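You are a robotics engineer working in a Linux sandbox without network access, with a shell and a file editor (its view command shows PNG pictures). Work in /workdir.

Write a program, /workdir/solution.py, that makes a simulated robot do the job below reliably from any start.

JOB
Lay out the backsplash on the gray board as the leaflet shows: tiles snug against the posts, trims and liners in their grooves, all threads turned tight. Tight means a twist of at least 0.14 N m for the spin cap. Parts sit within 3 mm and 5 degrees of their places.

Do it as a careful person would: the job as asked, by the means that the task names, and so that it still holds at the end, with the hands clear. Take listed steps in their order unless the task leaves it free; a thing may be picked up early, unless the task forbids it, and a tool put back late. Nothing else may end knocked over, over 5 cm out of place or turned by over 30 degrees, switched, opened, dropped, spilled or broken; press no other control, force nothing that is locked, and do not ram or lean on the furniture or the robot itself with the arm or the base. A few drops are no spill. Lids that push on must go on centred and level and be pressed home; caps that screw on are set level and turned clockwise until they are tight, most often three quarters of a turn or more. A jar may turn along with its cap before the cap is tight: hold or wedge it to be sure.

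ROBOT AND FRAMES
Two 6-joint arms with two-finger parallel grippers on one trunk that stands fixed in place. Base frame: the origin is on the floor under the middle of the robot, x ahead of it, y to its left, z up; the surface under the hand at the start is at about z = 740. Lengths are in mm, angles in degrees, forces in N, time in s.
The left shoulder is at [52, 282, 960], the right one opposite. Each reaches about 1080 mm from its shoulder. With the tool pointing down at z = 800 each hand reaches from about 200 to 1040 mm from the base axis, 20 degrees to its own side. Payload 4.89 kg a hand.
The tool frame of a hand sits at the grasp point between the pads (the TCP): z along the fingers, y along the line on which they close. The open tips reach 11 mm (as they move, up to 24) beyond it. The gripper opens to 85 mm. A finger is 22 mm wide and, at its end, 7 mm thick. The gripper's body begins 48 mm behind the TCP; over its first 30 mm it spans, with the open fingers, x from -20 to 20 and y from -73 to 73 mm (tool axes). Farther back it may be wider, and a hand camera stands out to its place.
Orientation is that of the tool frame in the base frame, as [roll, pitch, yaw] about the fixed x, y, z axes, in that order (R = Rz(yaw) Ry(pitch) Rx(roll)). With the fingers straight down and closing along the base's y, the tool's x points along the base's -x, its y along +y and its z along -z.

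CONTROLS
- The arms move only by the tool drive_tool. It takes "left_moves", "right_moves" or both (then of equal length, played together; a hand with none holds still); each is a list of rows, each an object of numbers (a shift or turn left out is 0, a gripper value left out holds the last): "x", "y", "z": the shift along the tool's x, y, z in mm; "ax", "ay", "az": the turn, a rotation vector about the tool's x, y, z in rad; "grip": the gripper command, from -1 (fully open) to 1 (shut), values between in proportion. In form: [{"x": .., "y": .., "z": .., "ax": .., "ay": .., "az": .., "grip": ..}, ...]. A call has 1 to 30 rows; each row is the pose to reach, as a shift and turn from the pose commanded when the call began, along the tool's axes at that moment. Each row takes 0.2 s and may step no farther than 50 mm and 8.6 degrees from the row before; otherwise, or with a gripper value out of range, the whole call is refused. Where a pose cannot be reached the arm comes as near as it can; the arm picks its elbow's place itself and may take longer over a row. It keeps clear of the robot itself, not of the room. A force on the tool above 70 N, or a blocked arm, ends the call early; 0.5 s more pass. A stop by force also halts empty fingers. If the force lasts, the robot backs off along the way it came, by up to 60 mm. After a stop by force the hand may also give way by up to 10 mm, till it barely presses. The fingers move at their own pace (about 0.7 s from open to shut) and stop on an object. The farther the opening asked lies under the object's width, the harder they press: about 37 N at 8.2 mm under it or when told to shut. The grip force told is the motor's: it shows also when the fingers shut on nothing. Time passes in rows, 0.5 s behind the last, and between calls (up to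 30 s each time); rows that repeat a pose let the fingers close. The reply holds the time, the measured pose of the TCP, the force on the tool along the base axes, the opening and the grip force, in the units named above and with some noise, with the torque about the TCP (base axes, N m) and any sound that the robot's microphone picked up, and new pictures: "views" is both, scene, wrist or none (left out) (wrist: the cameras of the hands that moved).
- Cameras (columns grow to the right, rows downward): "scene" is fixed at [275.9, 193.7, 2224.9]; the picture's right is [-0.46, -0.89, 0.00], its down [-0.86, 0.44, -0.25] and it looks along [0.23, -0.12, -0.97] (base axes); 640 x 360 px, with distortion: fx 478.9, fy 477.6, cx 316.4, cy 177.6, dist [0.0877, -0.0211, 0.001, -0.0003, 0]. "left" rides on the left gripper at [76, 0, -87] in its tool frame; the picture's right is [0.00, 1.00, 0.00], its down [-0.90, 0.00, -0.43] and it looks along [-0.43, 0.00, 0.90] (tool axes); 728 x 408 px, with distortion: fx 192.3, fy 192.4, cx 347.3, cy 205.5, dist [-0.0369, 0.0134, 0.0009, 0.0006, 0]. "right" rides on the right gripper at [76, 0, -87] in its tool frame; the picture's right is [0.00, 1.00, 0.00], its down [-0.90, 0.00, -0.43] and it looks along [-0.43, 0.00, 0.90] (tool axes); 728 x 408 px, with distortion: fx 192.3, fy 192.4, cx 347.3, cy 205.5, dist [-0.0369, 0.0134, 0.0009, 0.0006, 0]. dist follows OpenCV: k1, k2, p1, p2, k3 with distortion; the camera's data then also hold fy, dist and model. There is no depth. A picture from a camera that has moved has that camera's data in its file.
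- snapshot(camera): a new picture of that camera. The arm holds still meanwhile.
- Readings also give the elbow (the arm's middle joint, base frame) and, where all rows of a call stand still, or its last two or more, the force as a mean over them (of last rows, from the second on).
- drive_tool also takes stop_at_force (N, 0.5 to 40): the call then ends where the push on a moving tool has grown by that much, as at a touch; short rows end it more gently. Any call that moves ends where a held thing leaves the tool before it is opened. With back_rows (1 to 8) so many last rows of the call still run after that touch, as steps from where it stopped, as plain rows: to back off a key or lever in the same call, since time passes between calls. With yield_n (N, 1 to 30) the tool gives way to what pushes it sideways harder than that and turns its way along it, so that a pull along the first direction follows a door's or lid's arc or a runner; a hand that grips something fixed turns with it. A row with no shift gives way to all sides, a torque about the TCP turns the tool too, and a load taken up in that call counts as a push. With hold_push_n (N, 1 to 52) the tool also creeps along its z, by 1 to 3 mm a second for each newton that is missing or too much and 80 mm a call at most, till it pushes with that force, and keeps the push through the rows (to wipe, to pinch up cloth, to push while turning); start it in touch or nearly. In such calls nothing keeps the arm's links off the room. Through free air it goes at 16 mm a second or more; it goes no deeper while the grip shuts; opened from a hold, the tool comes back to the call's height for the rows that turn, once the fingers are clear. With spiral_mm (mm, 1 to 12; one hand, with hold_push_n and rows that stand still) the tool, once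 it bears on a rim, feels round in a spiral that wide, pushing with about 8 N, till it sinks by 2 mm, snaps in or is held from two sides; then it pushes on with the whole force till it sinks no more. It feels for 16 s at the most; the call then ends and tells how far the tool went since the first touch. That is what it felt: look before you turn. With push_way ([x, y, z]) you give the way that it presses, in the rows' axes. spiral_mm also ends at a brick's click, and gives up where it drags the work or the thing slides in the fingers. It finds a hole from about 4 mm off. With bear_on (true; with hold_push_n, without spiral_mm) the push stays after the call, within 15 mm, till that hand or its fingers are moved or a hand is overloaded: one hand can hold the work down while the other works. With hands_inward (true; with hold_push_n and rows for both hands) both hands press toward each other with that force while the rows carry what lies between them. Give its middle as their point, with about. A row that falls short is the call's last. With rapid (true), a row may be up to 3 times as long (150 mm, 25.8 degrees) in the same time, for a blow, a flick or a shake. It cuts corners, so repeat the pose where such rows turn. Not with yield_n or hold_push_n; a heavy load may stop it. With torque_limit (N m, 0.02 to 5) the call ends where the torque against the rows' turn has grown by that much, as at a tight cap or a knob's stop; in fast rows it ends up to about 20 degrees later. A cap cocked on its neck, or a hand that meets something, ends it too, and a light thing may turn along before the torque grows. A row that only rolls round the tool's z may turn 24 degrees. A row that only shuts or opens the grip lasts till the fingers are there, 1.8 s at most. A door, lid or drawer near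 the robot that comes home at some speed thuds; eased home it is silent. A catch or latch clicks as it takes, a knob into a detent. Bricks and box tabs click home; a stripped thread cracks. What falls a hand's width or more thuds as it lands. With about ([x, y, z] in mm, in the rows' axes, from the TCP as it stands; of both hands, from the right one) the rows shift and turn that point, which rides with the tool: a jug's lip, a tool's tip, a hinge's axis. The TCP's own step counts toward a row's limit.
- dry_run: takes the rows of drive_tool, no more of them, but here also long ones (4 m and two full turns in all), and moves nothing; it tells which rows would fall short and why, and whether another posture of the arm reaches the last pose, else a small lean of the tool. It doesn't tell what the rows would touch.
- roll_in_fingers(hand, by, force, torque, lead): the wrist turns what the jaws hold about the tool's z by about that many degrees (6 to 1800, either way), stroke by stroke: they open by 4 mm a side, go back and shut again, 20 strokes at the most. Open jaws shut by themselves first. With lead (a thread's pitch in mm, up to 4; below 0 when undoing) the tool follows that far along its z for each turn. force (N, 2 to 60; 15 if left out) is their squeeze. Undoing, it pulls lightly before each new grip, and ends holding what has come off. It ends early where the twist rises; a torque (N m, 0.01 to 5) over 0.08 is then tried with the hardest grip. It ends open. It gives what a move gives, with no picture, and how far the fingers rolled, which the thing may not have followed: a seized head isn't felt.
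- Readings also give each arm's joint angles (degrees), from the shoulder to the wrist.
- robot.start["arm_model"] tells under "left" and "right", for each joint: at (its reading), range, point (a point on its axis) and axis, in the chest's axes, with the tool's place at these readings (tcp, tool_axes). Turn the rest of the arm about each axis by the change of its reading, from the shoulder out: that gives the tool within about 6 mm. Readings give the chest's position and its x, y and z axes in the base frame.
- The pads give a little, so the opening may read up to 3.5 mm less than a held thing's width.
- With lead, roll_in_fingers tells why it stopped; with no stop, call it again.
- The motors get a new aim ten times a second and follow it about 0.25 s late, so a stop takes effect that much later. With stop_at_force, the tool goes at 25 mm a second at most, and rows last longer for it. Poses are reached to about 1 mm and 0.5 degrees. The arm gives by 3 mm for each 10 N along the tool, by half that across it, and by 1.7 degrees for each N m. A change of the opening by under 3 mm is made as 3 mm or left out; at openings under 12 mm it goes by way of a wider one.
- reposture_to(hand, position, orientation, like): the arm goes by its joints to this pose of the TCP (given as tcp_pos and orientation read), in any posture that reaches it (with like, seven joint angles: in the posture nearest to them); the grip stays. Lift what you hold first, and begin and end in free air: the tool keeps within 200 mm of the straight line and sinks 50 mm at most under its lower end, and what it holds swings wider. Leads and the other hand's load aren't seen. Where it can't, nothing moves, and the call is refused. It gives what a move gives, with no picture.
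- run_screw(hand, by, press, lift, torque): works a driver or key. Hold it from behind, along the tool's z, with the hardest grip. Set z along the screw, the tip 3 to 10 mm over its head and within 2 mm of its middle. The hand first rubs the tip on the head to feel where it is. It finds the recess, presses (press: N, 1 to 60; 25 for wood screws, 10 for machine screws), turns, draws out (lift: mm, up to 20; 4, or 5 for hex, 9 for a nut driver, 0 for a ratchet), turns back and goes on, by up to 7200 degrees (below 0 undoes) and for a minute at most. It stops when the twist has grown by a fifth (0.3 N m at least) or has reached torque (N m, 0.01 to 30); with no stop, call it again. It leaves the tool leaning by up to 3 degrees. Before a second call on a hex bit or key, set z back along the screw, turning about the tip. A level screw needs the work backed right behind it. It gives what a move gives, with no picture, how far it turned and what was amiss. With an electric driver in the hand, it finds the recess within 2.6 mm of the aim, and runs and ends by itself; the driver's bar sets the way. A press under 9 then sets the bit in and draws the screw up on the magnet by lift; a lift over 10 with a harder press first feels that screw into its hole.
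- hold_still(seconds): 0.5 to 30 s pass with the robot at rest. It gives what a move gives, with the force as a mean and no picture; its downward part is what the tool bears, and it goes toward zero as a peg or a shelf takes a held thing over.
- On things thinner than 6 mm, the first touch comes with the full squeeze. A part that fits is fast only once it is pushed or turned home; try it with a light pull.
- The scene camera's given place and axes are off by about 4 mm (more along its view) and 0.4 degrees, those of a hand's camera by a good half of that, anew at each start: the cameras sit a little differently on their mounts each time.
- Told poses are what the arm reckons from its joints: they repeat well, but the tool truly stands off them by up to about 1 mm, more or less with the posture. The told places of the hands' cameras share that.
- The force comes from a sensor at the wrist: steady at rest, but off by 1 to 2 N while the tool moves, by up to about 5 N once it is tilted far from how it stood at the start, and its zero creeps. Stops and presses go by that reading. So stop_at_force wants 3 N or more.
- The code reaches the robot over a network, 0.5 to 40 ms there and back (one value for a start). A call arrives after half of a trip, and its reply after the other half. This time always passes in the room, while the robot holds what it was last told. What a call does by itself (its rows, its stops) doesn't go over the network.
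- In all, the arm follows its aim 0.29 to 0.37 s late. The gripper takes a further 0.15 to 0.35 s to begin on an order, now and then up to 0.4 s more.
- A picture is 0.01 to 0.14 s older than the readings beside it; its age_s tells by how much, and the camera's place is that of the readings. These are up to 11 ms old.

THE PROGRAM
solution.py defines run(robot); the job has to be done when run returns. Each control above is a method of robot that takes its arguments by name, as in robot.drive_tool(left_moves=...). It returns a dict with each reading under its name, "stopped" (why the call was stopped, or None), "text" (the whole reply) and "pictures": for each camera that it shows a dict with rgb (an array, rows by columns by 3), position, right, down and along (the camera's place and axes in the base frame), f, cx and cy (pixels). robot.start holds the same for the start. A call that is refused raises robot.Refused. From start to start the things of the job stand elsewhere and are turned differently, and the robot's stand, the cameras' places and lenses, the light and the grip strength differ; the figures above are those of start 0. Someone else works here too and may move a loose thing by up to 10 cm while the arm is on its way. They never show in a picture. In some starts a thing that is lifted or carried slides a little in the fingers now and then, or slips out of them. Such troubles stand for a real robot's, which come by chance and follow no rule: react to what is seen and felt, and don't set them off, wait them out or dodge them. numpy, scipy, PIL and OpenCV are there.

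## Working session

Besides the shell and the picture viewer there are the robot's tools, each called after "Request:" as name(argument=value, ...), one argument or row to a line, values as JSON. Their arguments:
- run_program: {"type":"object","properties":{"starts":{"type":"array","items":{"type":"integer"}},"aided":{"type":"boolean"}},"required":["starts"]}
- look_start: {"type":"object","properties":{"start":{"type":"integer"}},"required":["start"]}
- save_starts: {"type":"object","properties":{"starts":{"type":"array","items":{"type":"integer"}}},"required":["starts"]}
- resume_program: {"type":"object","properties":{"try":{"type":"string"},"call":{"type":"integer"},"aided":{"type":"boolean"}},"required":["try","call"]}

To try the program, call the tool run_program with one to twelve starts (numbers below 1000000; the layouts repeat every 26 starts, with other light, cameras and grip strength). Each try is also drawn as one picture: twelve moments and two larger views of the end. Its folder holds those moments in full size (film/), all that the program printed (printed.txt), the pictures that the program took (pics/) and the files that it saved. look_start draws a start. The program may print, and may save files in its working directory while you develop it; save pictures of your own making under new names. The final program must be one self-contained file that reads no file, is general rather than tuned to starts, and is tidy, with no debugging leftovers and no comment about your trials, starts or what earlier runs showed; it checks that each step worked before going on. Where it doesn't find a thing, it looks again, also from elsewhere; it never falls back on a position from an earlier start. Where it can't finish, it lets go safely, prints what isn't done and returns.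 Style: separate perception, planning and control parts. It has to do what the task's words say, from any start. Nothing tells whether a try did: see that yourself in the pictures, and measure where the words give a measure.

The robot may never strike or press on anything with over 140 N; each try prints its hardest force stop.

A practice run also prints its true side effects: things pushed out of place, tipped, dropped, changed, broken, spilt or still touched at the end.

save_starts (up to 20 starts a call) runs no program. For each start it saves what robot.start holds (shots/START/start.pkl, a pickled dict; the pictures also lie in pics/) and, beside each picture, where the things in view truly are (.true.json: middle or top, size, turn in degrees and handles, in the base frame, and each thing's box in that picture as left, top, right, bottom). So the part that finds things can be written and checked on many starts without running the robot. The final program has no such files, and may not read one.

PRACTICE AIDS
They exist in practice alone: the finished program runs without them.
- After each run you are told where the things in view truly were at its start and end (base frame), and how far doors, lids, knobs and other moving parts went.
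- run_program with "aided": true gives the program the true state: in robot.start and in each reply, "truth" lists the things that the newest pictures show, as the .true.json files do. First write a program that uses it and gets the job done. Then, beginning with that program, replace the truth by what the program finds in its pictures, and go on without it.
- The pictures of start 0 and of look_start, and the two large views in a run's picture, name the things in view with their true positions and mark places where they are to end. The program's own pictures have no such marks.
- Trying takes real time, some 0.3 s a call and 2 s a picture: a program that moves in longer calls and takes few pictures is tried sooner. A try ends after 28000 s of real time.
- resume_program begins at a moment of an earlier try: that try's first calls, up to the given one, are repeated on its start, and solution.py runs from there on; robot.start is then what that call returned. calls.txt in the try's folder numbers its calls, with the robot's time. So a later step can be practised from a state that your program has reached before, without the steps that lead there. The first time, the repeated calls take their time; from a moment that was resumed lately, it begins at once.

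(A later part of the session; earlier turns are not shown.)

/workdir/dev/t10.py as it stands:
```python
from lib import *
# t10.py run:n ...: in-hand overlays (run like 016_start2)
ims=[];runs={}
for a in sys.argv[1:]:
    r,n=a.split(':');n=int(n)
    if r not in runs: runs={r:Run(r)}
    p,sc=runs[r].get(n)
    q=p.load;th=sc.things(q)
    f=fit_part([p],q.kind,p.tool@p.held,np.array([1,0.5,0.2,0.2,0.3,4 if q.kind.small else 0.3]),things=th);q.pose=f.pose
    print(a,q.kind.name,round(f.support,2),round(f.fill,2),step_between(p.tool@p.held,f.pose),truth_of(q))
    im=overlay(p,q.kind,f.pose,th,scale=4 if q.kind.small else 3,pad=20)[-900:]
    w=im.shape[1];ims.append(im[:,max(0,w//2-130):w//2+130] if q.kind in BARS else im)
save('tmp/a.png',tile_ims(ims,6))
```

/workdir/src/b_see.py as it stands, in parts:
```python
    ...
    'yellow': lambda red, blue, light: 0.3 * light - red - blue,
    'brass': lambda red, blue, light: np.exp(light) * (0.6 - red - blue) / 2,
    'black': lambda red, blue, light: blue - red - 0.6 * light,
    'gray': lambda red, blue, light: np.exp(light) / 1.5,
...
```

```bash
cd /workdir && python3 - <<'E'
b=open('src/b_see.py').read()
b=b.replace("np.exp(light) * (0.6 - red - blue) / 2,","np.exp(light) * (0.35 - blue) / 1.5,")
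b=b.replace("'black': lambda red, blue, light: blue - red - 0.6 * light,","'black': lambda red, blue, light: np.minimum(blue - red, 0.55) - 0.6 * light,")
open('src/b_see.py','w').write(b)
E
python3 dev/t10.py 016_start6:414 016_start6:704 016_start0:672 016_start0:740  016_start5:619; grep -h -A3 "== .*cap" runs/016_start*/log.txt >/dev/null; grep -h "cap at\|tight" runs/016_start*/log.txt | cut -c1-70 | awk '{printf "%s; ", $0} NR%2==0{print ""}'
```

```text
016_start6:414 spin cap 0.59 0.66 [ 0.11 -0.05 -0.01  0.01 -0.01  0.  ] 
016_start6:704 short trim 0.55 1.0 [ 0.02  0.28  0.   -0.02  0.   -0.02] T[ 1.3 -0.4 -2.6] y0.1 t1
016_start0:672 long trim 0.96 1.0 [ 0.    0.45 -0.05 -0.03  0.19 -0.16] T[0.8 2.9 0.8] y0.3 t0
016_start0:740 liner 0.9 0.99 [ 0.19 -0.42 -0.07  0.02 -0.03  0.12] T[1.2 2.4 0.3] y-0.1 t0
016_start5:619 long trim 0.95 1.0 [ 0.   -0.71 -0.07  0.04  0.22  0.14] T[-0.7 -1.6  0.5] y-0.4 t0
[404 649] cap at 6.69; [438 734] tight? [-0.08  0.11  0.55] 0.09 20.5; 
[463 772] cap at 6.49; [495 861] tight? [-0.1   0.04  0.2 ] 0.89 20.5; 
[498 865] tight? [-0.11  0.05  0.48] 0.69 20.8; [523 903] cap at 6.42; 
[558 988] tight? [-0.09  0.07  0.2 ] 0.42 22.0; [561 992] tight? [-0.11  0.11  0.59] 0.02 20.8; 
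[408 642] cap at 6.7; [438 721] tight? [0.11 0.02 0.25] 0.5 22.1; 
[457 750] cap at 6.35; [492 837] tight? [ 0.14 -0.03  0.47] 0.75 20.5; 
[532 888] cap at 6.37; [562 966] tight? [0.08 0.05 0.22] -0.33 22.1; 
[379 621] cap at 6.91; [408 702] tight? [0.14 0.07 0.21] -0.19 22.0; 
[428 732] cap at 6.67; [460 816] tight? [0.01 0.05 0.22] 0.17 22.0; 
[482 848] cap at 6.7; [511 930] tight? [0.03 0.03 0.21] 0.1 22.0; 
[394 612] cap at 19.56; [411 638] cap at 19.42; 
[432 667] cap at 19.6; [464 716] cap at 6.68; 
[498 796] tight? [-0.03  0.    0.26] 1.18 20.3; [521 830] cap at 6.62; 
[555 912] tight? [ 0.   -0.01  0.21] -0.08 20.3; [574 940] cap at 6.6; 
[607 1016] tight? [ 0.05 -0.06  0.21] 0.7 22.0; 
```

View /workdir/tmp/a.png

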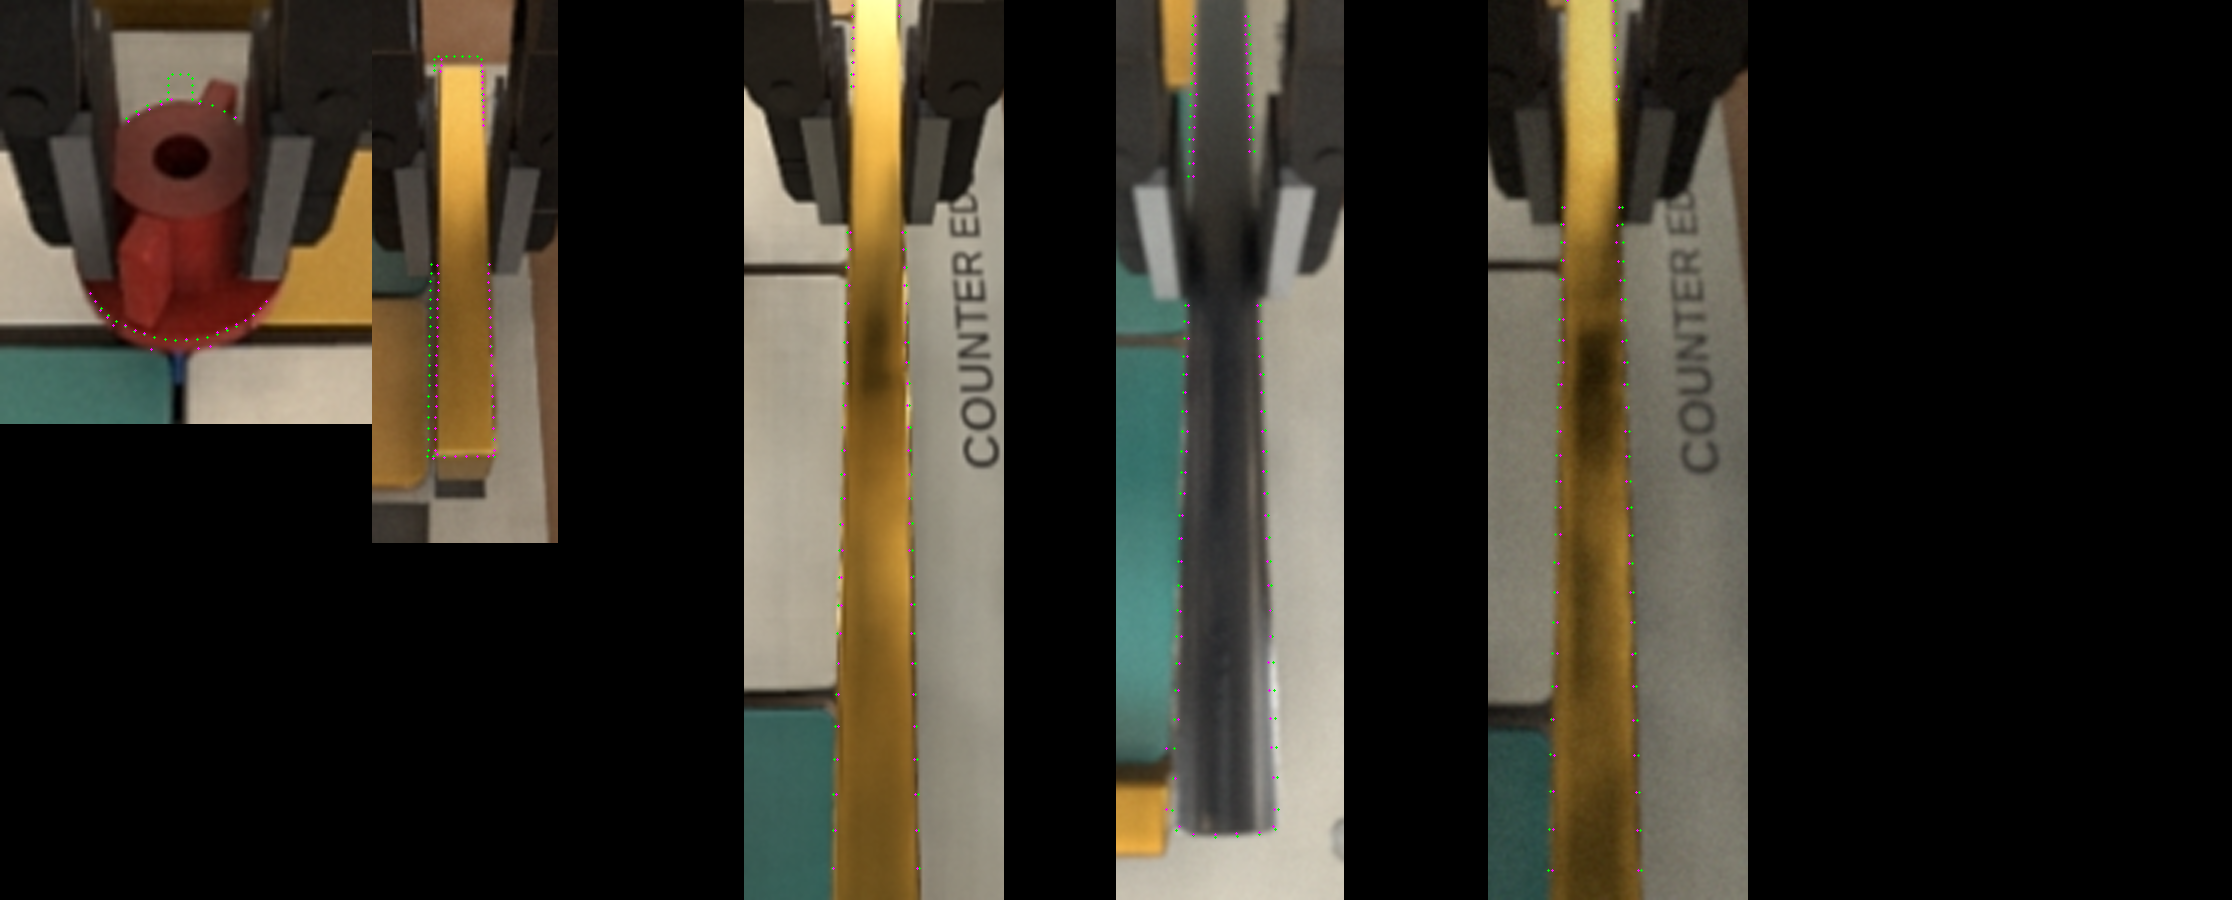

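```bash
cd /workdir && wc -l src/*.py dev/*.py && cat src/a_geom.py
```

```text
   225 src/a_geom.py
   527 src/b_see.py
   279 src/c_plan.py
   540 src/d_ctrl.py
    43 dev/base.py
    10 dev/build.py
    62 dev/cal1.py
    41 dev/cal2.py
    31 dev/cam.py
    35 dev/col.py
    72 dev/devtail.py
    71 dev/e1.py
    31 dev/e2.py
    18 dev/e3.py
    20 dev/e4.py
    11 dev/e5.py
    54 dev/lib.py
    12 dev/mont.py
    15 dev/reach.py
    10 dev/rp.py
    17 dev/show.py
    28 dev/t1.py
    13 dev/t10.py
    13 dev/t11.py
    15 dev/t2.py
     5 dev/t3.py
    21 dev/t4.py
    26 dev/t5.py
    11 dev/t6.py
    13 dev/t7.py
    27 dev/t8.py
    16 dev/t9.py
  2312 total
"""Lays out the backsplash: posts, two rows of tiles, spin caps, trims and liners.

The file has four parts: geometry, perception, planning and control; run() is at the end.
Lengths are in mm, angles in degrees. A pose is a 4 x 4 matrix in the robot's base frame.
"""
import functools
import itertools

import cv2
import numpy as np
from scipy import ndimage
from scipy.spatial.transform import Rotation

# ======================================================================================
# Geometry: poses, the parts, the board and the gripper
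# ======================================================================================

TABLE_Z = 740.0
BOARD_THICKNESS = 12.0
RECESS_DEPTH = 3.0
TILE_PITCH = 103.0
UP = np.array([0.0, 0.0, 1.0])


def pose(position=(0, 0, 0), yaw=0.0, rotation=None):
    result = np.eye(4)
    result[:3, :3] = turn('z', yaw) if rotation is None else rotation
    result[:3, 3] = position
    return result


def turn(axes, angles):
    return Rotation.from_euler(axes, angles, degrees=True).as_matrix()


def inverse(frame):
    return pose(-frame[:3, :3].T @ frame[:3, 3], rotation=frame[:3, :3].T)


def apply(frame, points):
    return np.asarray(points, float) @ frame[:3, :3].T + frame[:3, 3]


def shifted(frame, shift):
    """The frame moved along the base axes."""
    return pose(frame[:3, 3] + shift, rotation=frame[:3, :3])


def nudged(frame, step):
    """The frame shifted along and turned about its own axes."""
    return frame @ pose(step[:3], rotation=Rotation.from_rotvec(step[3:], degrees=True).as_matrix())


def step_between(first, second):
    """The step for which nudged(first, step) is the second frame."""
    relative = inverse(first) @ second
    return np.r_[relative[:3, 3], Rotation.from_matrix(relative[:3, :3]).as_rotvec(degrees=True)]


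def yaw_of(frame):
    return np.degrees(np.arctan2(frame[1, 0], frame[0, 0]))


def tilt_of(frame):
    return np.degrees(np.arccos(np.clip(frame[2, 2], -1, 1)))


def wrap(angle, period=360.0):
    return (angle + period / 2) % period - period / 2


def unit(vectors):
    return vectors / np.maximum(np.linalg.norm(vectors, axis=-1, keepdims=True), 1e-9)


def rectangle(length, width, radius=0.0):
    """The corners of a rectangle, counter-clockwise, rounded if a radius is given."""
    corners = []
    for index, (x, y) in enumerate(((1, 1), (-1, 1), (-1, -1), (1, -1))):
        for angle in np.radians(90 * index + np.linspace(0, 90, 4 if radius else 1)):
            corners.append((x * (length / 2 - radius) + radius * np.cos(angle),
                            y * (width / 2 - radius) + radius * np.sin(angle)))
    return np.array(corners)


def circle(diameter, sides=32):
    angles = np.linspace(0, 2 * np.pi, sides, endpoint=False)
    return diameter / 2 * np.c_[np.cos(angles), np.sin(angles)]


class Prism:
    """A convex outline drawn out along one axis; it is given in the next two axes in turn."""

    def __init__(self, outline, low, high, along='z'):
        order = {'x': [2, 0, 1], 'y': [1, 2, 0], 'z': [0, 1, 2]}[along]
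        outline = np.array(outline, float)
        outline = outline[cv2.convexHull(np.float32(outline), returnPoints=False)[:, 0]]
        count = len(outline)
        side = unit(np.roll(outline, -1, 0) - outline)
        normals = np.vstack([np.c_[side[:, 1], -side[:, 0], np.zeros(count)], -UP, UP])[:, order]
        self.corners = np.vstack([np.c_[outline, np.full(count, z)] for z in (low, high)])[:, order]
        self.normals = normals
        self.offsets = (normals @ self.corners.T).max(1)
        self.edges = []
        for i in range(count):
            j = (i + 1) % count
            self.edges += [(i, j, i, count), (count + i, count + j, i, count + 1), (j, count + j, i, j)]

    def entry(self, origin, rays):
        """The multiple of each ray at which it enters the prism; infinite where it misses."""
        rate = rays @ self.normals.T
        reach = (self.offsets - self.normals @ origin) / np.where(abs(rate) < 1e-9, 1e-9, rate)
        first = np.where(rate < -1e-9, reach, 0).max(-1)
        last = np.where(rate < -1e-9, np.inf, reach).min(-1)
        return np.where(first < last, first, np.inf)


def box(x, y, z):
    """A prism between the given bounds."""
    return Prism(rectangle(x[1] - x[0], y[1] - y[0]) + [np.mean(x), np.mean(y)], *z)


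class Solid:
    """A union of prisms, with points spread along their edges."""

    def __init__(self, prisms, spacing=2.0):
        self.prisms, self.spacing = prisms, spacing
        self.corners = np.vstack([prism.corners for prism in prisms])
        rows = []
        for prism in prisms:
            for start, end, first, second in prism.edges:
                start, span = prism.corners[start], prism.corners[end] - prism.corners[start]
                count = max(1, round(np.linalg.norm(span) / spacing))
                rows += [(start + span * (k + 0.5) / count, unit(span), prism.normals[first],
                          prism.normals[second]) for k in range(count)]
        self.points, self.tangents, self.first, self.second = np.array(rows).transpose(1, 0, 2)
        self.core = np.array([(1 - share) * prism.corners.mean(0) + share * corner for prism in prisms
                              for corner in prism.corners[::1 + len(prism.corners) // 12]
                              for share in (0.25, 0.5, 0.7)])

    def entry(self, frame, origin, rays):
        origin, rays = apply(inverse(frame), origin), rays @ frame[:3, :3]
        return np.min([prism.entry(origin, rays) for prism in self.prisms], axis=0)

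    def distance(self, frame, points):
        """A lower bound of each point's distance from the solid; below zero inside it."""
        points = apply(inverse(frame), points)
        return np.min([(points @ prism.normals.T - prism.offsets).max(-1) for prism in self.prisms], axis=0)


class Kind:
    """What is known about one sort of part. Its frame lies in the middle of its underside."""

    def __init__(self, name, colour, prisms, grip_width, pinch_heights, period, skin=None):
        self.name, self.colour = name, colour
        self.grip_width = grip_width          # the fingers close along the part's y ...
        self.pinch_heights = pinch_heights    # ... with their tips this high over its underside
        self.period = period                  # it looks the same after this turn about z
        corners = np.vstack([prism.corners for prism in prisms])
        self.length, self.width, self.height = np.ptp(corners, axis=0)
        self.small = self.length < 50
        spacing = np.clip(self.length / 50, 1.5, 4.0)
        self.solid = Solid(prisms, spacing)
        self.skin = Solid(skin, spacing) if skin else self.solid    # what shows the colour


def tile_kind(colour, glaze):
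    outline = rectangle(100, 50, radius=5)
    return Kind(f'{colour} tile', colour, [Prism(outline, 0, 12)], 50, (3,), 180,
                skin=[Prism(outline, 12 - glaze, 12)])


def trim_kind(name, length):
    outline = rectangle(length, 12)
    return Kind(name, 'brass', [Prism(outline, 0, 24)], 12, (4, 14, 17), 180, skin=[Prism(outline, 23.5, 24)])


POST = Kind('post', 'blue', [box((-17, 17), (-17, 17), (0, 3)), Prism(circle(8, 16), 3, 37),
                             box((-12, 12), (-1.3, 1.3), (3, 14)),
                             box((-1.3, 1.3), (-12, 12), (3, 14))], 8, (17, 26), 90)
CAP = Kind('spin cap', 'red', [Prism(circle(38), 0, 4), Prism(circle(22), 4, 26.5),
                               box((-18, 18), (-2, 2), (4, 24.5))], 22, (8, 14), 180)
TILES = {'teal': tile_kind('teal', 2.0), 'white': tile_kind('white', 0.5),
         'yellow': tile_kind('yellow', 1.5)}
LONG_TRIM = trim_kind('long trim', 409)
SHORT_TRIM = trim_kind('short trim', 103)
LINER = Kind('liner', 'black', [Prism(
    [(-8, 0), (8, 0), (8, 19), (6.5, 22.5), (3, 24), (-3, 24), (-6.5, 22.5), (-8, 19)],
    -101.5, 101.5, along='x')], 16, (4, 14, 17), 180)
BARS = (LONG_TRIM, SHORT_TRIM, LINER)

# The board's frame lies in the middle of its top; x runs from the counter edge to the wall cabinet.
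BOARD_SIZE = (210.0, 470.0)
BOARD = Solid([Prism(rectangle(*BOARD_SIZE), -BOARD_THICKNESS, 0)], 6.0)
POCKETS_Y = (TILE_PITCH, 0.0, -TILE_PITCH)
TILE_PLACES = [(x, y) for x in (-26.5, 26.5) for y in (154.5, 51.5, -51.5, -154.5)]
RECESSES = [(0, y, 35, 35) for y in POCKETS_Y] + [    # middle x, y and size in x, y
    (-59.5, 0, 13, 410), (61.5, 0, 17, 410), (0, 212.5, 104, 13), (0, -212.5, 104, 13)]

# The leaflet's frame lies on the table under the middle of its lower edge; it leans toward x.
LEAFLET = Solid([Prism([(0, 0), (4, 0), (264, 143), (0, 175)], -210, 210, along='y')], 8.0)
SHEET = Solid([box((0, 1), (-210, 210), (0, 297))], 6.0)
SHEET_ON_LEAFLET = pose((0, 0, 4), rotation=turn('y', 28.8))

CAMERA = Solid([box((20, 98), (-24, 24), (-125, -82))], 8.0)    # in the tool frame


def tip_reach(gap):
    """How far the finger tips reach beyond the TCP at this opening."""
    return np.sqrt(57 ** 2 - (gap / 2 - 5.5) ** 2) - 32.2


@functools.lru_cache(maxsize=None)
def gripper(gap):
    """The hand in its tool frame, without the camera."""
    tip, inner, outer = tip_reach(gap), gap / 2, 45 + gap / 3
    prisms = [box((-20, 20), (-40, 40), (-78, -48)), Prism(circle(84, 12), -300, -70)]
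    for side in (1, -1):
        for half_width, outline in (
                (11, [(inner, tip), (inner, tip - 38), (inner + 8, tip - 38), (inner + 7, tip)]),
                (14, [(inner + 6, tip - 17), (inner + 6, tip - 38), (inner + 19, tip - 48),
                      (inner + 13, tip - 22)]),
                (20, [(inner + 4, tip - 38), (4, -75), (outer, -85), (outer, -55), (inner + 20, tip - 38)])):
            prisms.append(Prism(np.array(outline) * [side, 1], -half_width, half_width, along='x'))
    return Solid(prisms, 5.0)
```

```bash
cd /workdir && cat src/b_see.py
```

```text
# ======================================================================================
# Perception: pictures, colours, fitting of shapes and finding of things
# ======================================================================================

def ramp(value, zero, one):
    return np.clip((value - zero) / (one - zero), 0, 1)


def golden(red, blue):
    return ramp(-red - blue, 0.08, 0.3) * ramp(blue, 0.15, 0.05)


def neutral(red, blue):
    return ramp(blue - red, 0.15, 0.33) * ramp(blue - red, 0.9, 0.7)


# Colours are logarithms, relative to the table's brown: red over green, blue over green, and green.
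TINTS = {
    'blue': lambda red, blue, light: blue - 0.3 * red,
    'red': lambda red, blue, light: red,
    'teal': lambda red, blue, light: -red,
    'white': lambda red, blue, light: np.exp(light) / 2,
    'yellow': lambda red, blue, light: 0.3 * light - red - blue,
    'brass': lambda red, blue, light: np.exp(light) * (0.35 - blue) / 1.5,
    'black': lambda red, blue, light: np.minimum(blue - red, 0.55) - 0.6 * light,
    'gray': lambda red, blue, light: np.exp(light) / 1.5,
    'paper': lambda red, blue, light: blue - red + 0.5 * light,
}
SHARES = {
    'blue': lambda red, blue, light: ramp(blue, 0.38, 0.6) * ramp(red, -0.25, -0.4),
    'red': lambda red, blue, light: ramp(red, 0.25, 0.55) * ramp(blue, -0.5, -0.3),
    'teal': lambda red, blue, light: ramp(red, -0.38, -0.58) * ramp(blue, 0.55, 0.4) * ramp(blue, 0.05, 0.15),
    'white': lambda red, blue, light: neutral(red, blue) * ramp(light, 0.25, 0.5),
    'yellow': lambda red, blue, light: golden(red, blue) * ramp(light, -0.05, 0.25),
    'brass': lambda red, blue, light: golden(red, blue),
    'black': lambda red, blue, light: neutral(red, blue) * ramp(light, 0.5, 0.25),
    'gray': lambda red, blue, light: neutral(red, blue) * ramp(light, -0.05, 0.2),
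    'paper': lambda red, blue, light: neutral(red, blue) * ramp(light, -0.1, 0.15),
    'table': lambda red, blue, light: ramp(np.hypot(red, blue), 0.25, 0.12),
}


class Picture:
    """A camera picture with its geometry."""

    def __init__(self, data, anchor, mount, blinds):
        axes = Rotation.from_matrix(np.c_[data['right'], data['down'], data['along']]).as_matrix()
        self.told = anchor @ pose(data['position'], rotation=axes)
        self.frame = nudged(self.told, mount)
        self.focus = np.array([data['f'], data.get('fy', data['f'])])
        self.centre = np.array([data['cx'], data['cy']])
        self.distortion = np.array(data.get('dist', np.zeros(5)), float)
        self.blinds = list(blinds)    # (solid, pose) of what hides the view: the robot's hands
        self.rgb = data['rgb'].astype(np.float32)
        self.size = np.array(self.rgb.shape[1::-1])
        red, green, blue = np.log((self.rgb + 8) / (self._table_colour() + 8)).transpose(2, 0, 1)
        self.red, self.blue, self.light = red - green, blue - green, green
        self._images = {}

    @property
    def eye(self):
        return self.frame[:3, 3]

    def _table_colour(self):
        red, green, blue = self.rgb[::3, ::3].reshape(-1, 3).T + 1
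        brown = (abs(np.log(red / green) - 0.32) < 0.15) & (abs(np.log(green / blue) - 0.36) < 0.17)
        if brown.sum() < 100:
            return np.float32([135, 98, 68])
        return np.median(np.c_[red, green, blue][brown], axis=0) - 1

    def project(self, points, frame=None):
        local = apply(inverse(self.frame if frame is None else frame), points)
        x, y = np.moveaxis(np.clip(local[..., :2] / np.maximum(local[..., 2:], 1e-3), -2.5, 2.5), -1, 0)
        k1, k2, p1, p2, k3 = self.distortion
        r2 = x * x + y * y
        gain = np.maximum(1 + r2 * (k1 + r2 * (k2 + r2 * k3)), 0.7)
        return self.centre + self.focus * np.stack([x * gain + 2 * p1 * x * y + p2 * (r2 + 2 * x * x),
                                                    y * gain + 2 * p2 * x * y + p1 * (r2 + 2 * y * y)], -1)

    def shows(self, points, things=()):
        """Which points lie in the picture and behind neither a hand nor one of the things."""
        pixels = self.project(points)
        seen = ((pixels > 4) & (pixels < self.size - 5)).all(-1)
        for solid, frame in self.blinds + list(things):
            rays = points[seen] - self.eye
            seen[seen] = (1 - solid.entry(frame, self.eye, rays)) * np.linalg.norm(rays, axis=-1) < 1.5
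        return seen

    def move(self, change):
        """Moves the camera, and the hands with it."""
        self.told, self.frame = change @ self.told, change @ self.frame
        self.blinds = [(solid, change @ frame) for solid, frame in self.blinds]

    @staticmethod
    def sample(image, pixels):
        return ndimage.map_coordinates(image, [pixels[..., 1], pixels[..., 0]], order=1, mode='nearest')

    def tint(self, colour):
        """An image that is higher on things of this colour than around them."""
        if ('tint', colour) not in self._images:
            self._images['tint', colour] = TINTS[colour](self.red, self.blue, self.light)
        return self._images['tint', colour]

    def share(self, colour):
        """How surely each pixel has this colour, from 0 to 1."""
        if ('share', colour) not in self._images:
            self._images['share', colour] = SHARES[colour](self.red, self.blue, self.light)
        return self._images['share', colour]


class Edges:
    """Points on a thing's edges, paired with the places where a picture shows those edges.

    `outward` points across each edge to the side on which the tint is lower.
    """

    def __init__(self, picture, tint, frame, points, tangents, outward, reach, spacing):
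        self.picture, self.points = picture, points
        world = apply(frame, points)
        pixels = picture.project(world)
        along = picture.project(world + 0.1 * tangents @ frame[:3, :3].T) - pixels
        across = picture.project(world + 0.1 * outward @ frame[:3, :3].T) - pixels
        self.weights = np.minimum(np.linalg.norm(along, axis=1) * 10 * spacing / 4, 1)
        along = unit(along)
        self.normals = along[:, ::-1] * [1, -1]
        self.normals *= np.where((self.normals * across).sum(1) < 0, -1, 1)[:, None]
        self.pixels, self.strength = pixels, np.zeros(len(points))
        if not len(points):
            return
        steps = np.arange(-reach - 2.5, reach + 2.6, 0.25)
        lines = pixels[:, None] + steps[:, None] * self.normals[:, None]
        profile = np.mean([picture.sample(tint, lines + k * along[:, None]) for k in (-1, 0, 1)], axis=0)
        fall = -4 * ndimage.gaussian_filter1d(profile, 2.5, axis=1, order=1, mode='nearest')
        peaks = (fall >= np.roll(fall, 1, 1)) & (fall > np.roll(fall, -1, 1)) & (abs(steps) <= reach)
        merit = np.where(peaks, fall * np.exp(-0.5 * (steps / reach) ** 2), -1)
        rows, best = np.arange(len(points)), np.clip(merit.argmax(1), 1, len(steps) - 2)
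        before, top, after = (fall[rows, best + k] for k in (-1, 0, 1))
        found = steps[best] + 0.125 * np.clip((after - before) / (2 * top - before - after + 1e-9), -1, 1)
        self.pixels = pixels + found[:, None] * self.normals
        self.strength = np.where(merit[rows, best] > 0, ramp(top, 0.02, 0.05), 0)

    def misfit(self, frame, camera=None):
        """By how many pixels each seen edge lies outside the modelled one."""
        modelled = self.picture.project(apply(frame, self.points), camera)
        return ((self.pixels - modelled) * self.normals).sum(1)


def outline_edges(picture, solid, colour, frame, reach, things=()):
    """The edges between a solid and its background, as far as nothing hides them."""
    sight = apply(inverse(frame), picture.eye) - solid.points
    rim = ((solid.first * sight).sum(1) > 0) != ((solid.second * sight).sum(1) > 0)
    points, tangents, sight = solid.points[rim], solid.tangents[rim], sight[rim]
    outward = unit(np.cross(tangents, sight))
    outward *= np.sign((outward * (solid.first + solid.second)[rim]).sum(1))[:, None]
    pixel = outward * np.linalg.norm(sight, axis=1, keepdims=True) / picture.focus[0]
    keep = picture.shows(apply(frame, points - pixel), things)
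    for distance in (0.3, 2.0):
        beside = apply(frame, points + distance * pixel)
        keep &= picture.shows(beside, things)
        keep &= np.isinf(solid.entry(frame, picture.eye, beside - picture.eye))
    return Edges(picture, picture.tint(colour), frame, points[keep], tangents[keep], outward[keep],
                 reach, solid.spacing)


def board_rims(spacing=5.0):
    """Points, tangents and dark sides along the board's outline and the rims of its recesses."""
    rows = []
    for x, y, *size in RECESSES + [(0, 0, *BOARD_SIZE)]:
        for axis, side in itertools.product((0, 1), (1, -1)):
            normal, tangent, half = side * np.eye(3)[axis], np.eye(3)[1 - axis], size[1 - axis] / 2 - 3
            dark = normal if tuple(size) == BOARD_SIZE else -normal
            rows += [([x, y, 0] + normal * size[axis] / 2 + tangent * place, tangent, dark)
                     for place in np.linspace(-half, half, max(3, round(2 * half / spacing)))]
    return np.array(rows).transpose(1, 0, 2)


BOARD_RIMS = board_rims()


def board_edges(picture, frame, reach, things=()):
    points, tangents, dark = BOARD_RIMS
    sight = apply(inverse(frame), picture.eye) - points
    distance = np.linalg.norm(sight, axis=1, keepdims=True)
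    keep = ((sight * dark).sum(1) < 0.3 * sight[:, 2]) & (distance[:, 0] < 3.5 * sight[:, 2])
    for side in (-2.5, 2.5):
        keep &= picture.shows(apply(frame, points + side * dark * distance / picture.focus[0] + 0.2 * UP), things)
    return Edges(picture, picture.tint('gray'), frame, points[keep], tangents[keep], dark[keep], reach, 5.0)


def robust_solve(misfit, weights, values, spreads, scale, rounds=3):
    """Gauss-Newton on misfit(values), with outliers played down and values drawn toward zero."""
    values = values.copy()
    for _ in range(rounds):
        residual = misfit(values)
        slopes = np.column_stack([(misfit(values + step) - residual) / 0.01
                                  for step in 0.01 * np.eye(len(values))])
        trust = weights / (1 + (residual / scale) ** 2) ** 2 / scale ** 2
        normal = slopes.T @ (slopes * trust[:, None]) + np.diag(spreads ** -2.0)
        values -= np.linalg.solve(normal, slopes.T @ (trust * residual) + values / spreads ** 2)
    return values


class Fit:
    """The pose that brings a thing's edges onto those in the pictures.

    find_edges(pose, reach) gives a list of Edges; `spreads` tells how far the pose may be
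    from `guess` along and about each of its axes; `reaches` are the search widths in pixels.
    """

    def __init__(self, find_edges, guess, spreads, reaches):
        spreads = np.r_[spreads, 0.25]    # the last value is how much blur swells the thing
        values = np.zeros(7)
        self.pose, self.support, self.amount = guess, 0.0, 0.0
        for reach in reaches:
            groups = find_edges(self.pose, reach)
            weights = np.concatenate([group.weights for group in groups])
            strength = np.concatenate([group.strength for group in groups])
            if (weights * strength).sum() < 3:
                self.support = self.amount = 0.0
                return

            def misfit(trial):
                frame = nudged(guess, trial[:6])
                return np.concatenate([group.misfit(frame) for group in groups]) - trial[6]

            values = robust_solve(misfit, weights * strength, values, spreads, reach / 2)
            self.pose = nudged(guess, values[:6])
            self.amount = (weights * strength * ramp(abs(misfit(values)), 1.3, 0.7)).sum()
            self.support = self.amount / weights.sum()    # the share of the edges that was confirmed


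LYING_FLAT = np.array([8, 8, 0.3, 0.05, 0.05, 8])


def fit_part(pictures, kind, guess, spreads=LYING_FLAT, reaches=(5, 3, 2, 1.5), things=()):
    """A Fit, with a score from 0 to 1 that also asks whether the part has its colour."""
    fit = Fit(lambda frame, reach: [outline_edges(picture, kind.skin, kind.colour, frame, reach, things)
                                    for picture in pictures], guess, spreads, reaches)
    core = apply(fit.pose, kind.skin.core)
    shares = np.concatenate([picture.sample(picture.share(kind.colour),
                                            picture.project(core[picture.shows(core, things)]))
                             for picture in pictures])
    fit.fill = shares.sum() / max(len(shares), 4)
    fit.score = fit.support * fit.fill
    return fit


def fit_board(picture, guess, spreads=(2, 2, 0.5, 0.1, 0.1, 0.3), reaches=(3, 2, 1.2), things=()):
    return Fit(lambda frame, reach: [board_edges(picture, frame, reach, things)], guess, spreads, reaches)


def calibrate(pictures, board):
    """How a hand's camera really sits on its mount, from views of the board at a known height.

    Returns the step from the told to the true camera frame, and the board's pose.
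    """
    spreads = np.array([20, 20, 0.02, 0.2, 0.2, 3] + [3, 3, 3, 0.4, 0.4, 0.4] + [0.3])
    values = np.zeros(13)
    for reach in (7, 4, 2.5, 1.5, 1.2):
        for picture in pictures:
            picture.frame = nudged(picture.told, values[6:12])
        groups = [board_edges(picture, nudged(board, values[:6]), reach) for picture in pictures]

        def misfit(trial):
            frame = nudged(board, trial[:6])
            return np.concatenate([group.misfit(frame, nudged(group.picture.told, trial[6:12]))
                                   for group in groups]) - trial[12]

        weights = np.concatenate([group.weights * group.strength for group in groups])
        values = robust_solve(misfit, weights, values, spreads, reach / 2)
    support = (weights * (abs(misfit(values)) < 1)).sum() / sum(group.weights.sum() for group in groups)
    return values[6:12], nudged(board, values[:6]), support


class TopView:
    """Pictures laid together onto a level plane, on a grid whose rows follow x and columns y."""

    def __init__(self, pictures, centre, half_size, height, cell, things=()):
        self.cell, self.layers = cell, []
        half = np.ceil(np.broadcast_to(half_size, 2) / cell).astype(int)
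        grid = np.mgrid[-half[0]:half[0] + 1, -half[1]:half[1] + 1].transpose(1, 2, 0) * cell
        self.points = np.dstack([grid + centre[:2], np.full(grid.shape[:2], height)])
        coarse = self.points[::2, ::2]
        for picture in pictures:
            sight = picture.eye - coarse
            weight = picture.shows(coarse, things) * sight[..., 2] / np.linalg.norm(sight, axis=-1) ** 3
            weight = cv2.resize(weight * picture.focus[0] ** 2, self.points.shape[1::-1])
            self.layers.append((picture, picture.project(self.points), weight))
        self.total = sum(weight for _, _, weight in self.layers)    # pixels per square mm

    def share(self, colour):
        return sum(weight * picture.sample(picture.share(colour), pixels)
                   for picture, pixels, weight in self.layers) / (self.total + 1e-3)

    def covered(self, solid, frame, margin):
        """The cells over which the solid stands."""
        outline = cv2.convexHull(np.float32(apply(frame, solid.corners)[:, :2] - self.points[0, 0, :2]))
        outline = np.int32(np.round(outline[:, 0, ::-1] / self.cell))
        mask = cv2.fillConvexPoly(np.zeros(self.total.shape, np.uint8), outline, 1)
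        return ndimage.distance_transform_edt(mask == 0) * self.cell <= margin


def match_rectangle(view, inside, around, size, margin, yaws, count):
    """The best places and yaws for a rectangle that is filled with one map and framed by another."""
    length, width, margin = (max(1, round(value / view.cell)) for value in (*size, margin))
    rows, columns = inside.shape
    side = int(np.hypot(rows, columns)) + 2
    best, best_yaw = np.full(inside.shape, -1, np.float32), np.zeros(inside.shape)
    for yaw in yaws:
        warp = cv2.getRotationMatrix2D(((columns - 1) / 2, (rows - 1) / 2), -yaw, 1)
        warp[:, 2] += [(side - columns) / 2, (side - rows) / 2]
        filled, framed = (cv2.warpAffine(np.float32(image), warp, (side, side)) for image in (inside, around))
        gap = margin // 2
        inner = (width + 2 * gap | 1, length + 2 * gap | 1)
        outer = (inner[0] + 2 * margin, inner[1] + 2 * margin)
        frame = (cv2.boxFilter(framed, -1, outer, normalize=False)
                 - cv2.boxFilter(framed, -1, inner, normalize=False)) / (np.prod(outer) - np.prod(inner))
        score = cv2.blur(filled, (width | 1, length | 1)) * (0.3 + 0.7 * frame)
        score = cv2.warpAffine(score, warp, (columns, rows), flags=cv2.INTER_LINEAR | cv2.WARP_INVERSE_MAP)
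        best_yaw[score > best] = yaw
        best = np.maximum(best, score)
    matches = []
    while len(matches) < count and best.max() > 0.35:
        cell = np.unravel_index(best.argmax(), best.shape)
        frame = pose(view.points[cell], best_yaw[cell])
        matches.append((best[cell], frame))
        local = abs(apply(inverse(frame), view.points))
        best[(local[..., 0] < 0.6 * size[0] + 8) & (local[..., 1] < 0.6 * size[1] + 8)] = -1
    return matches


WORK_AREA = (np.array([750.0, 0.0]), np.array([480.0, 760.0]))    # its middle and half its size


def find_board(pictures):
    view = TopView(pictures, *WORK_AREA, TABLE_Z + BOARD_THICKNESS, 5.0)
    gray = view.share('gray')
    for _, frame in match_rectangle(view, gray, 1 - gray, BOARD_SIZE, 15, np.arange(-45, 46, 2.5), 2):
        fit = Fit(lambda trial, reach: [board_edges(picture, trial, reach) for picture in pictures],
                  frame, np.array([15, 15, 0.1, 0.05, 0.05, 3]), (6, 4, 3))
        if fit.support > 0.3:
            return fit.pose
    return None


def find_leaflet(pictures, board):
    """The leaflet's pose: a white sheet behind the board, with something else all around it."""
    def rim(inset):
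        bottom = [(0, y, inset) for y in np.linspace(-200, 200, 11)]
        sides = [(0, side * (210 - inset), z) for side in (1, -1) for z in np.linspace(15, 90, 5)]
        return apply(SHEET_ON_LEAFLET, bottom + sides)

    places = np.mgrid[120:480:6, -360:360:8, 0:1].reshape(3, -1).T + [*board[:2, 3], TABLE_Z]
    picture, best = pictures[-1], (0.0, None)
    for yaw in np.arange(-21, 22, 3):
        inside, outside = (picture.sample(picture.share('paper'), picture.project(
            places[:, None] + rim(inset) @ turn('z', yaw).T)) for inset in (7, -9))
        score = (inside * (1 - outside)).mean(1)
        best = max(best, (score.max(), pose(places[score.argmax()], yaw)), key=lambda entry: entry[0])
    if best[0] < 0.35:
        return None
    fit = Fit(lambda frame, reach: [outline_edges(picture, SHEET, 'paper', frame, reach)],
              best[1] @ SHEET_ON_LEAFLET, np.array([8, 8, 8, 2, 1, 2]), (5, 3, 2))
    return fit.pose @ inverse(SHEET_ON_LEAFLET)


def read_pattern(picture, leaflet):
    """The tiles' colours in the leaflet's panel "from above": front row, then back row, from the left."""
    sheet, scale = leaflet @ SHEET_ON_LEAFLET, 0.325

    def sampled(image, centres, offsets):
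        return picture.sample(image, picture.project(apply(sheet, centres[:, None] + offsets)))

    centres = np.mgrid[0:1, -125:-75:0.5, 30:62:0.5].reshape(3, -1).T
    caps = np.array([(0, scale * y, 0) for y in POCKETS_Y])
    ring = np.array([(0, y, z) for y, z in circle(7, 6)])
    redness = np.min([sampled(picture.red, centres + cap, ring).mean(1) for cap in caps], axis=0)
    if redness.max() < 0.15:
        return None
    tiles = centres[redness.argmax()] + scale * np.array([(0, y, x) for x, y in TILE_PLACES])
    patch = np.mgrid[0:1, -7:8, -3:4].reshape(3, -1).T
    red, blue = (np.median(sampled(image, tiles, patch), axis=1) for image in (picture.red, picture.blue))
    paper = np.array([(0, y, 4) for y in range(-200, 0, 10)])
    red, blue = (value - np.median(sampled(image, paper, np.zeros((1, 3))))
                 for value, image in ((red, picture.red), (blue, picture.blue)))
    return ['teal' if r < -0.25 else 'yellow' if b < -0.35 else 'white' for r, b in zip(red, blue)]


def find_parts(pictures, kind, count, area, known, height=TABLE_Z):
    """Fits of up to `count` parts that stand level at this height, away from the known things."""
    level = height + {POST: 4, CAP: 8}.get(kind, 12)
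    view = TopView(pictures, *area, level, 2.0 if kind.small else 3.0,
                   [thing for thing in known if thing[0] is LEAFLET])
    inside, around = view.share(kind.colour), view.share('table')
    for solid, frame in known:
        around[view.covered(solid, frame, 12)] = 1
        if apply(frame, solid.corners)[:, 2].max() > height + 3:
            inside[view.covered(solid, frame, 3)] = 0
    size = np.array([kind.length, kind.width]) - (8 if kind.small else 3)
    yaws = [0] if kind.small else np.arange(0, 180, np.clip(700 / kind.length, 2, 6))
    fits = []
    for merit, frame in match_rectangle(view, inside, around, size, 20, yaws, count + 3):
        frame[2, 3] = height
        near = nearest_pictures(pictures, frame[:3, 3], known)
        fit = max((fit_part(near, kind, frame @ pose(yaw=yaw), things=known)
                   for yaw in (range(0, kind.period, 30) if kind.small else [0])), key=lambda fit: fit.score)
        fit.score *= merit
        fits.append(fit)
    found = []
    for fit in sorted(fits, key=lambda fit: -fit.score):
        if fit.score > 0.28 and all(kind.solid.distance(other.pose, apply(fit.pose, kind.solid.core)).min() > 0
                                   for other in found):
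            found.append(fit)
    return found[:count]


def nearest_pictures(pictures, point, things, count=3):
    """The pictures that show the point best."""
    def merit(picture):
        sight = picture.eye - point
        return picture.shows(point[None] + 12 * UP, things)[0] * sight[2] / np.linalg.norm(sight) ** 3

    return sorted(pictures, key=merit, reverse=True)[:count]


SURE = 0.4    # the score from which a fit counts as the part


class Part:
    def __init__(self, kind, frame):
        self.kind, self.pose = kind, frame
        self.slot = None     # where it has been put
        self.lost = False    # it is no longer at its pose


class Scene:
    """Where everything is believed to be."""

    def __init__(self):
        self.board = self.leaflet = None
        self.parts = []

    def things(self, without=None):
        fixed = [(BOARD, self.board), (LEAFLET, self.leaflet)]
        return [(solid, frame) for solid, frame in fixed if frame is not None] + [
            (part.kind.solid, part.pose) for part in self.parts if part is not without and not part.lost]

    def loose(self, kind):
        return [part for part in self.parts if part.kind is kind and not part.slot and not part.lost]


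def align(picture, scene):
    """The small level move of a camera that brings the board, if it is near, to its known place."""
    board = scene.board
    eye = apply(inverse(board), picture.eye)
    if eye[2] < 260 and (abs(eye[:2]) < np.array(BOARD_SIZE) / 2 + 70).all():
        fit = fit_board(picture, board, np.array([1, 1, 0.01, 0.001, 0.001, 0.15]), things=scene.things()[1:])
        log('align', step_between(board, fit.pose)[[0, 1, 5]], round(fit.support, 2), round(fit.amount))  # DEV
        if fit.amount > 25 and fit.support > 0.35:
            return board @ inverse(fit.pose)
    return np.eye(4)


def add_missing(scene, slots, pictures, area=WORK_AREA):
    """Adds parts that the places need and the scene lacks, as far as the pictures show them."""
    for kind in (LONG_TRIM, TILES['yellow'], TILES['teal'], TILES['white'], SHORT_TRIM, LINER, CAP, POST):
        count = sum(slot.kind is kind for slot in slots) - sum(part.kind is kind for part in scene.parts)
        if count > 0:
            scene.parts += [Part(kind, fit.pose) for fit in find_parts(pictures, kind, count, area, scene.things())]


def in_view(picture, part, things):
    """Whether the picture should show the part well."""
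    core = apply(part.pose, part.kind.skin.core)
    sight = picture.eye - part.pose[:3, 3]
    return np.linalg.norm(sight) < min(450, 1.8 * sight[2]) and picture.shows(core, things).mean() > 0.7


def review(scene, pictures, wanted=None):
    """Brings the loose parts in view up to date; one that is gone is looked for near by."""
    for part in sorted(scene.parts, key=lambda part: part is not wanted):
        things = scene.things(part)
        near = [picture for picture in pictures if part is wanted or in_view(picture, part, things)]
        if part.slot or part.lost or not near:
            continue
        fit = fit_part(near, part.kind, part.pose, things=things)
        if fit.score < SURE:
            log('review', part.kind.name, part.pose[:2, 3], round(fit.score, 2), round(fit.fill, 2))  # DEV
            area = (part.pose[:2, 3], 140 + part.kind.length / 2)
            fit = max([fit] + find_parts(pictures, part.kind, 1, area, things), key=lambda fit: fit.score)
            log('   then', fit.pose[:2, 3], round(fit.score, 2))  # DEV
        if fit.score > 0.75 * SURE:
            part.pose = fit.pose
        elif part is wanted or fit.fill < 0.3:
            part.lost = True


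def confirm(scene, part, far, near):
    """Whether the part still lies where the far picture showed it; if so its pose is refined."""
    things = scene.things(part)
    check = fit_part([near], part.kind, part.pose, things=things)
    change = step_between(part.pose, check.pose)
    log('confirm', round(check.score, 2), change[[0, 1, 5]])  # DEV
    if check.score < 0.75 * SURE or np.linalg.norm(change[:2]) > 4:
        return False
    part.pose = fit_part([far, near], part.kind, check.pose, reaches=(3, 2, 1.5), things=things).pose
    return True


def fit_held(pictures, kind, tool, held, things):
    """The part's pose in the fingers, which may have changed in the plane of their pads."""
    spreads = np.array([1, 0.6, 0.25, 0.2, 0.4, 4 if kind.small else 0.3])
    fit = fit_part(pictures, kind, tool @ held, spreads, things=things)
    log('fit_held', round(fit.support, 2), round(fit.amount))  # DEV
    for slide in (-9, -6, -3, 3, 6, 9):
        other = fit_part(pictures, kind, tool @ shifted(held, [slide, 0, 0]), spreads * [2, 1, 4, 1, 5, 1], things=things)
        if other.amount > 1.05 * fit.amount + 2:
            fit = other
            log('   slid', slide, round(fit.support, 2), round(fit.amount))  # DEV
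    return inverse(tool) @ fit.pose if fit.support > SURE else held


def fit_placed(pictures, part, things):
    """A Fit for a part on the board, which may sit high or askew."""
    return fit_part(pictures, part.kind, part.pose, np.array([3, 3, 0.7, 1, 1, 4]), things=things)
```

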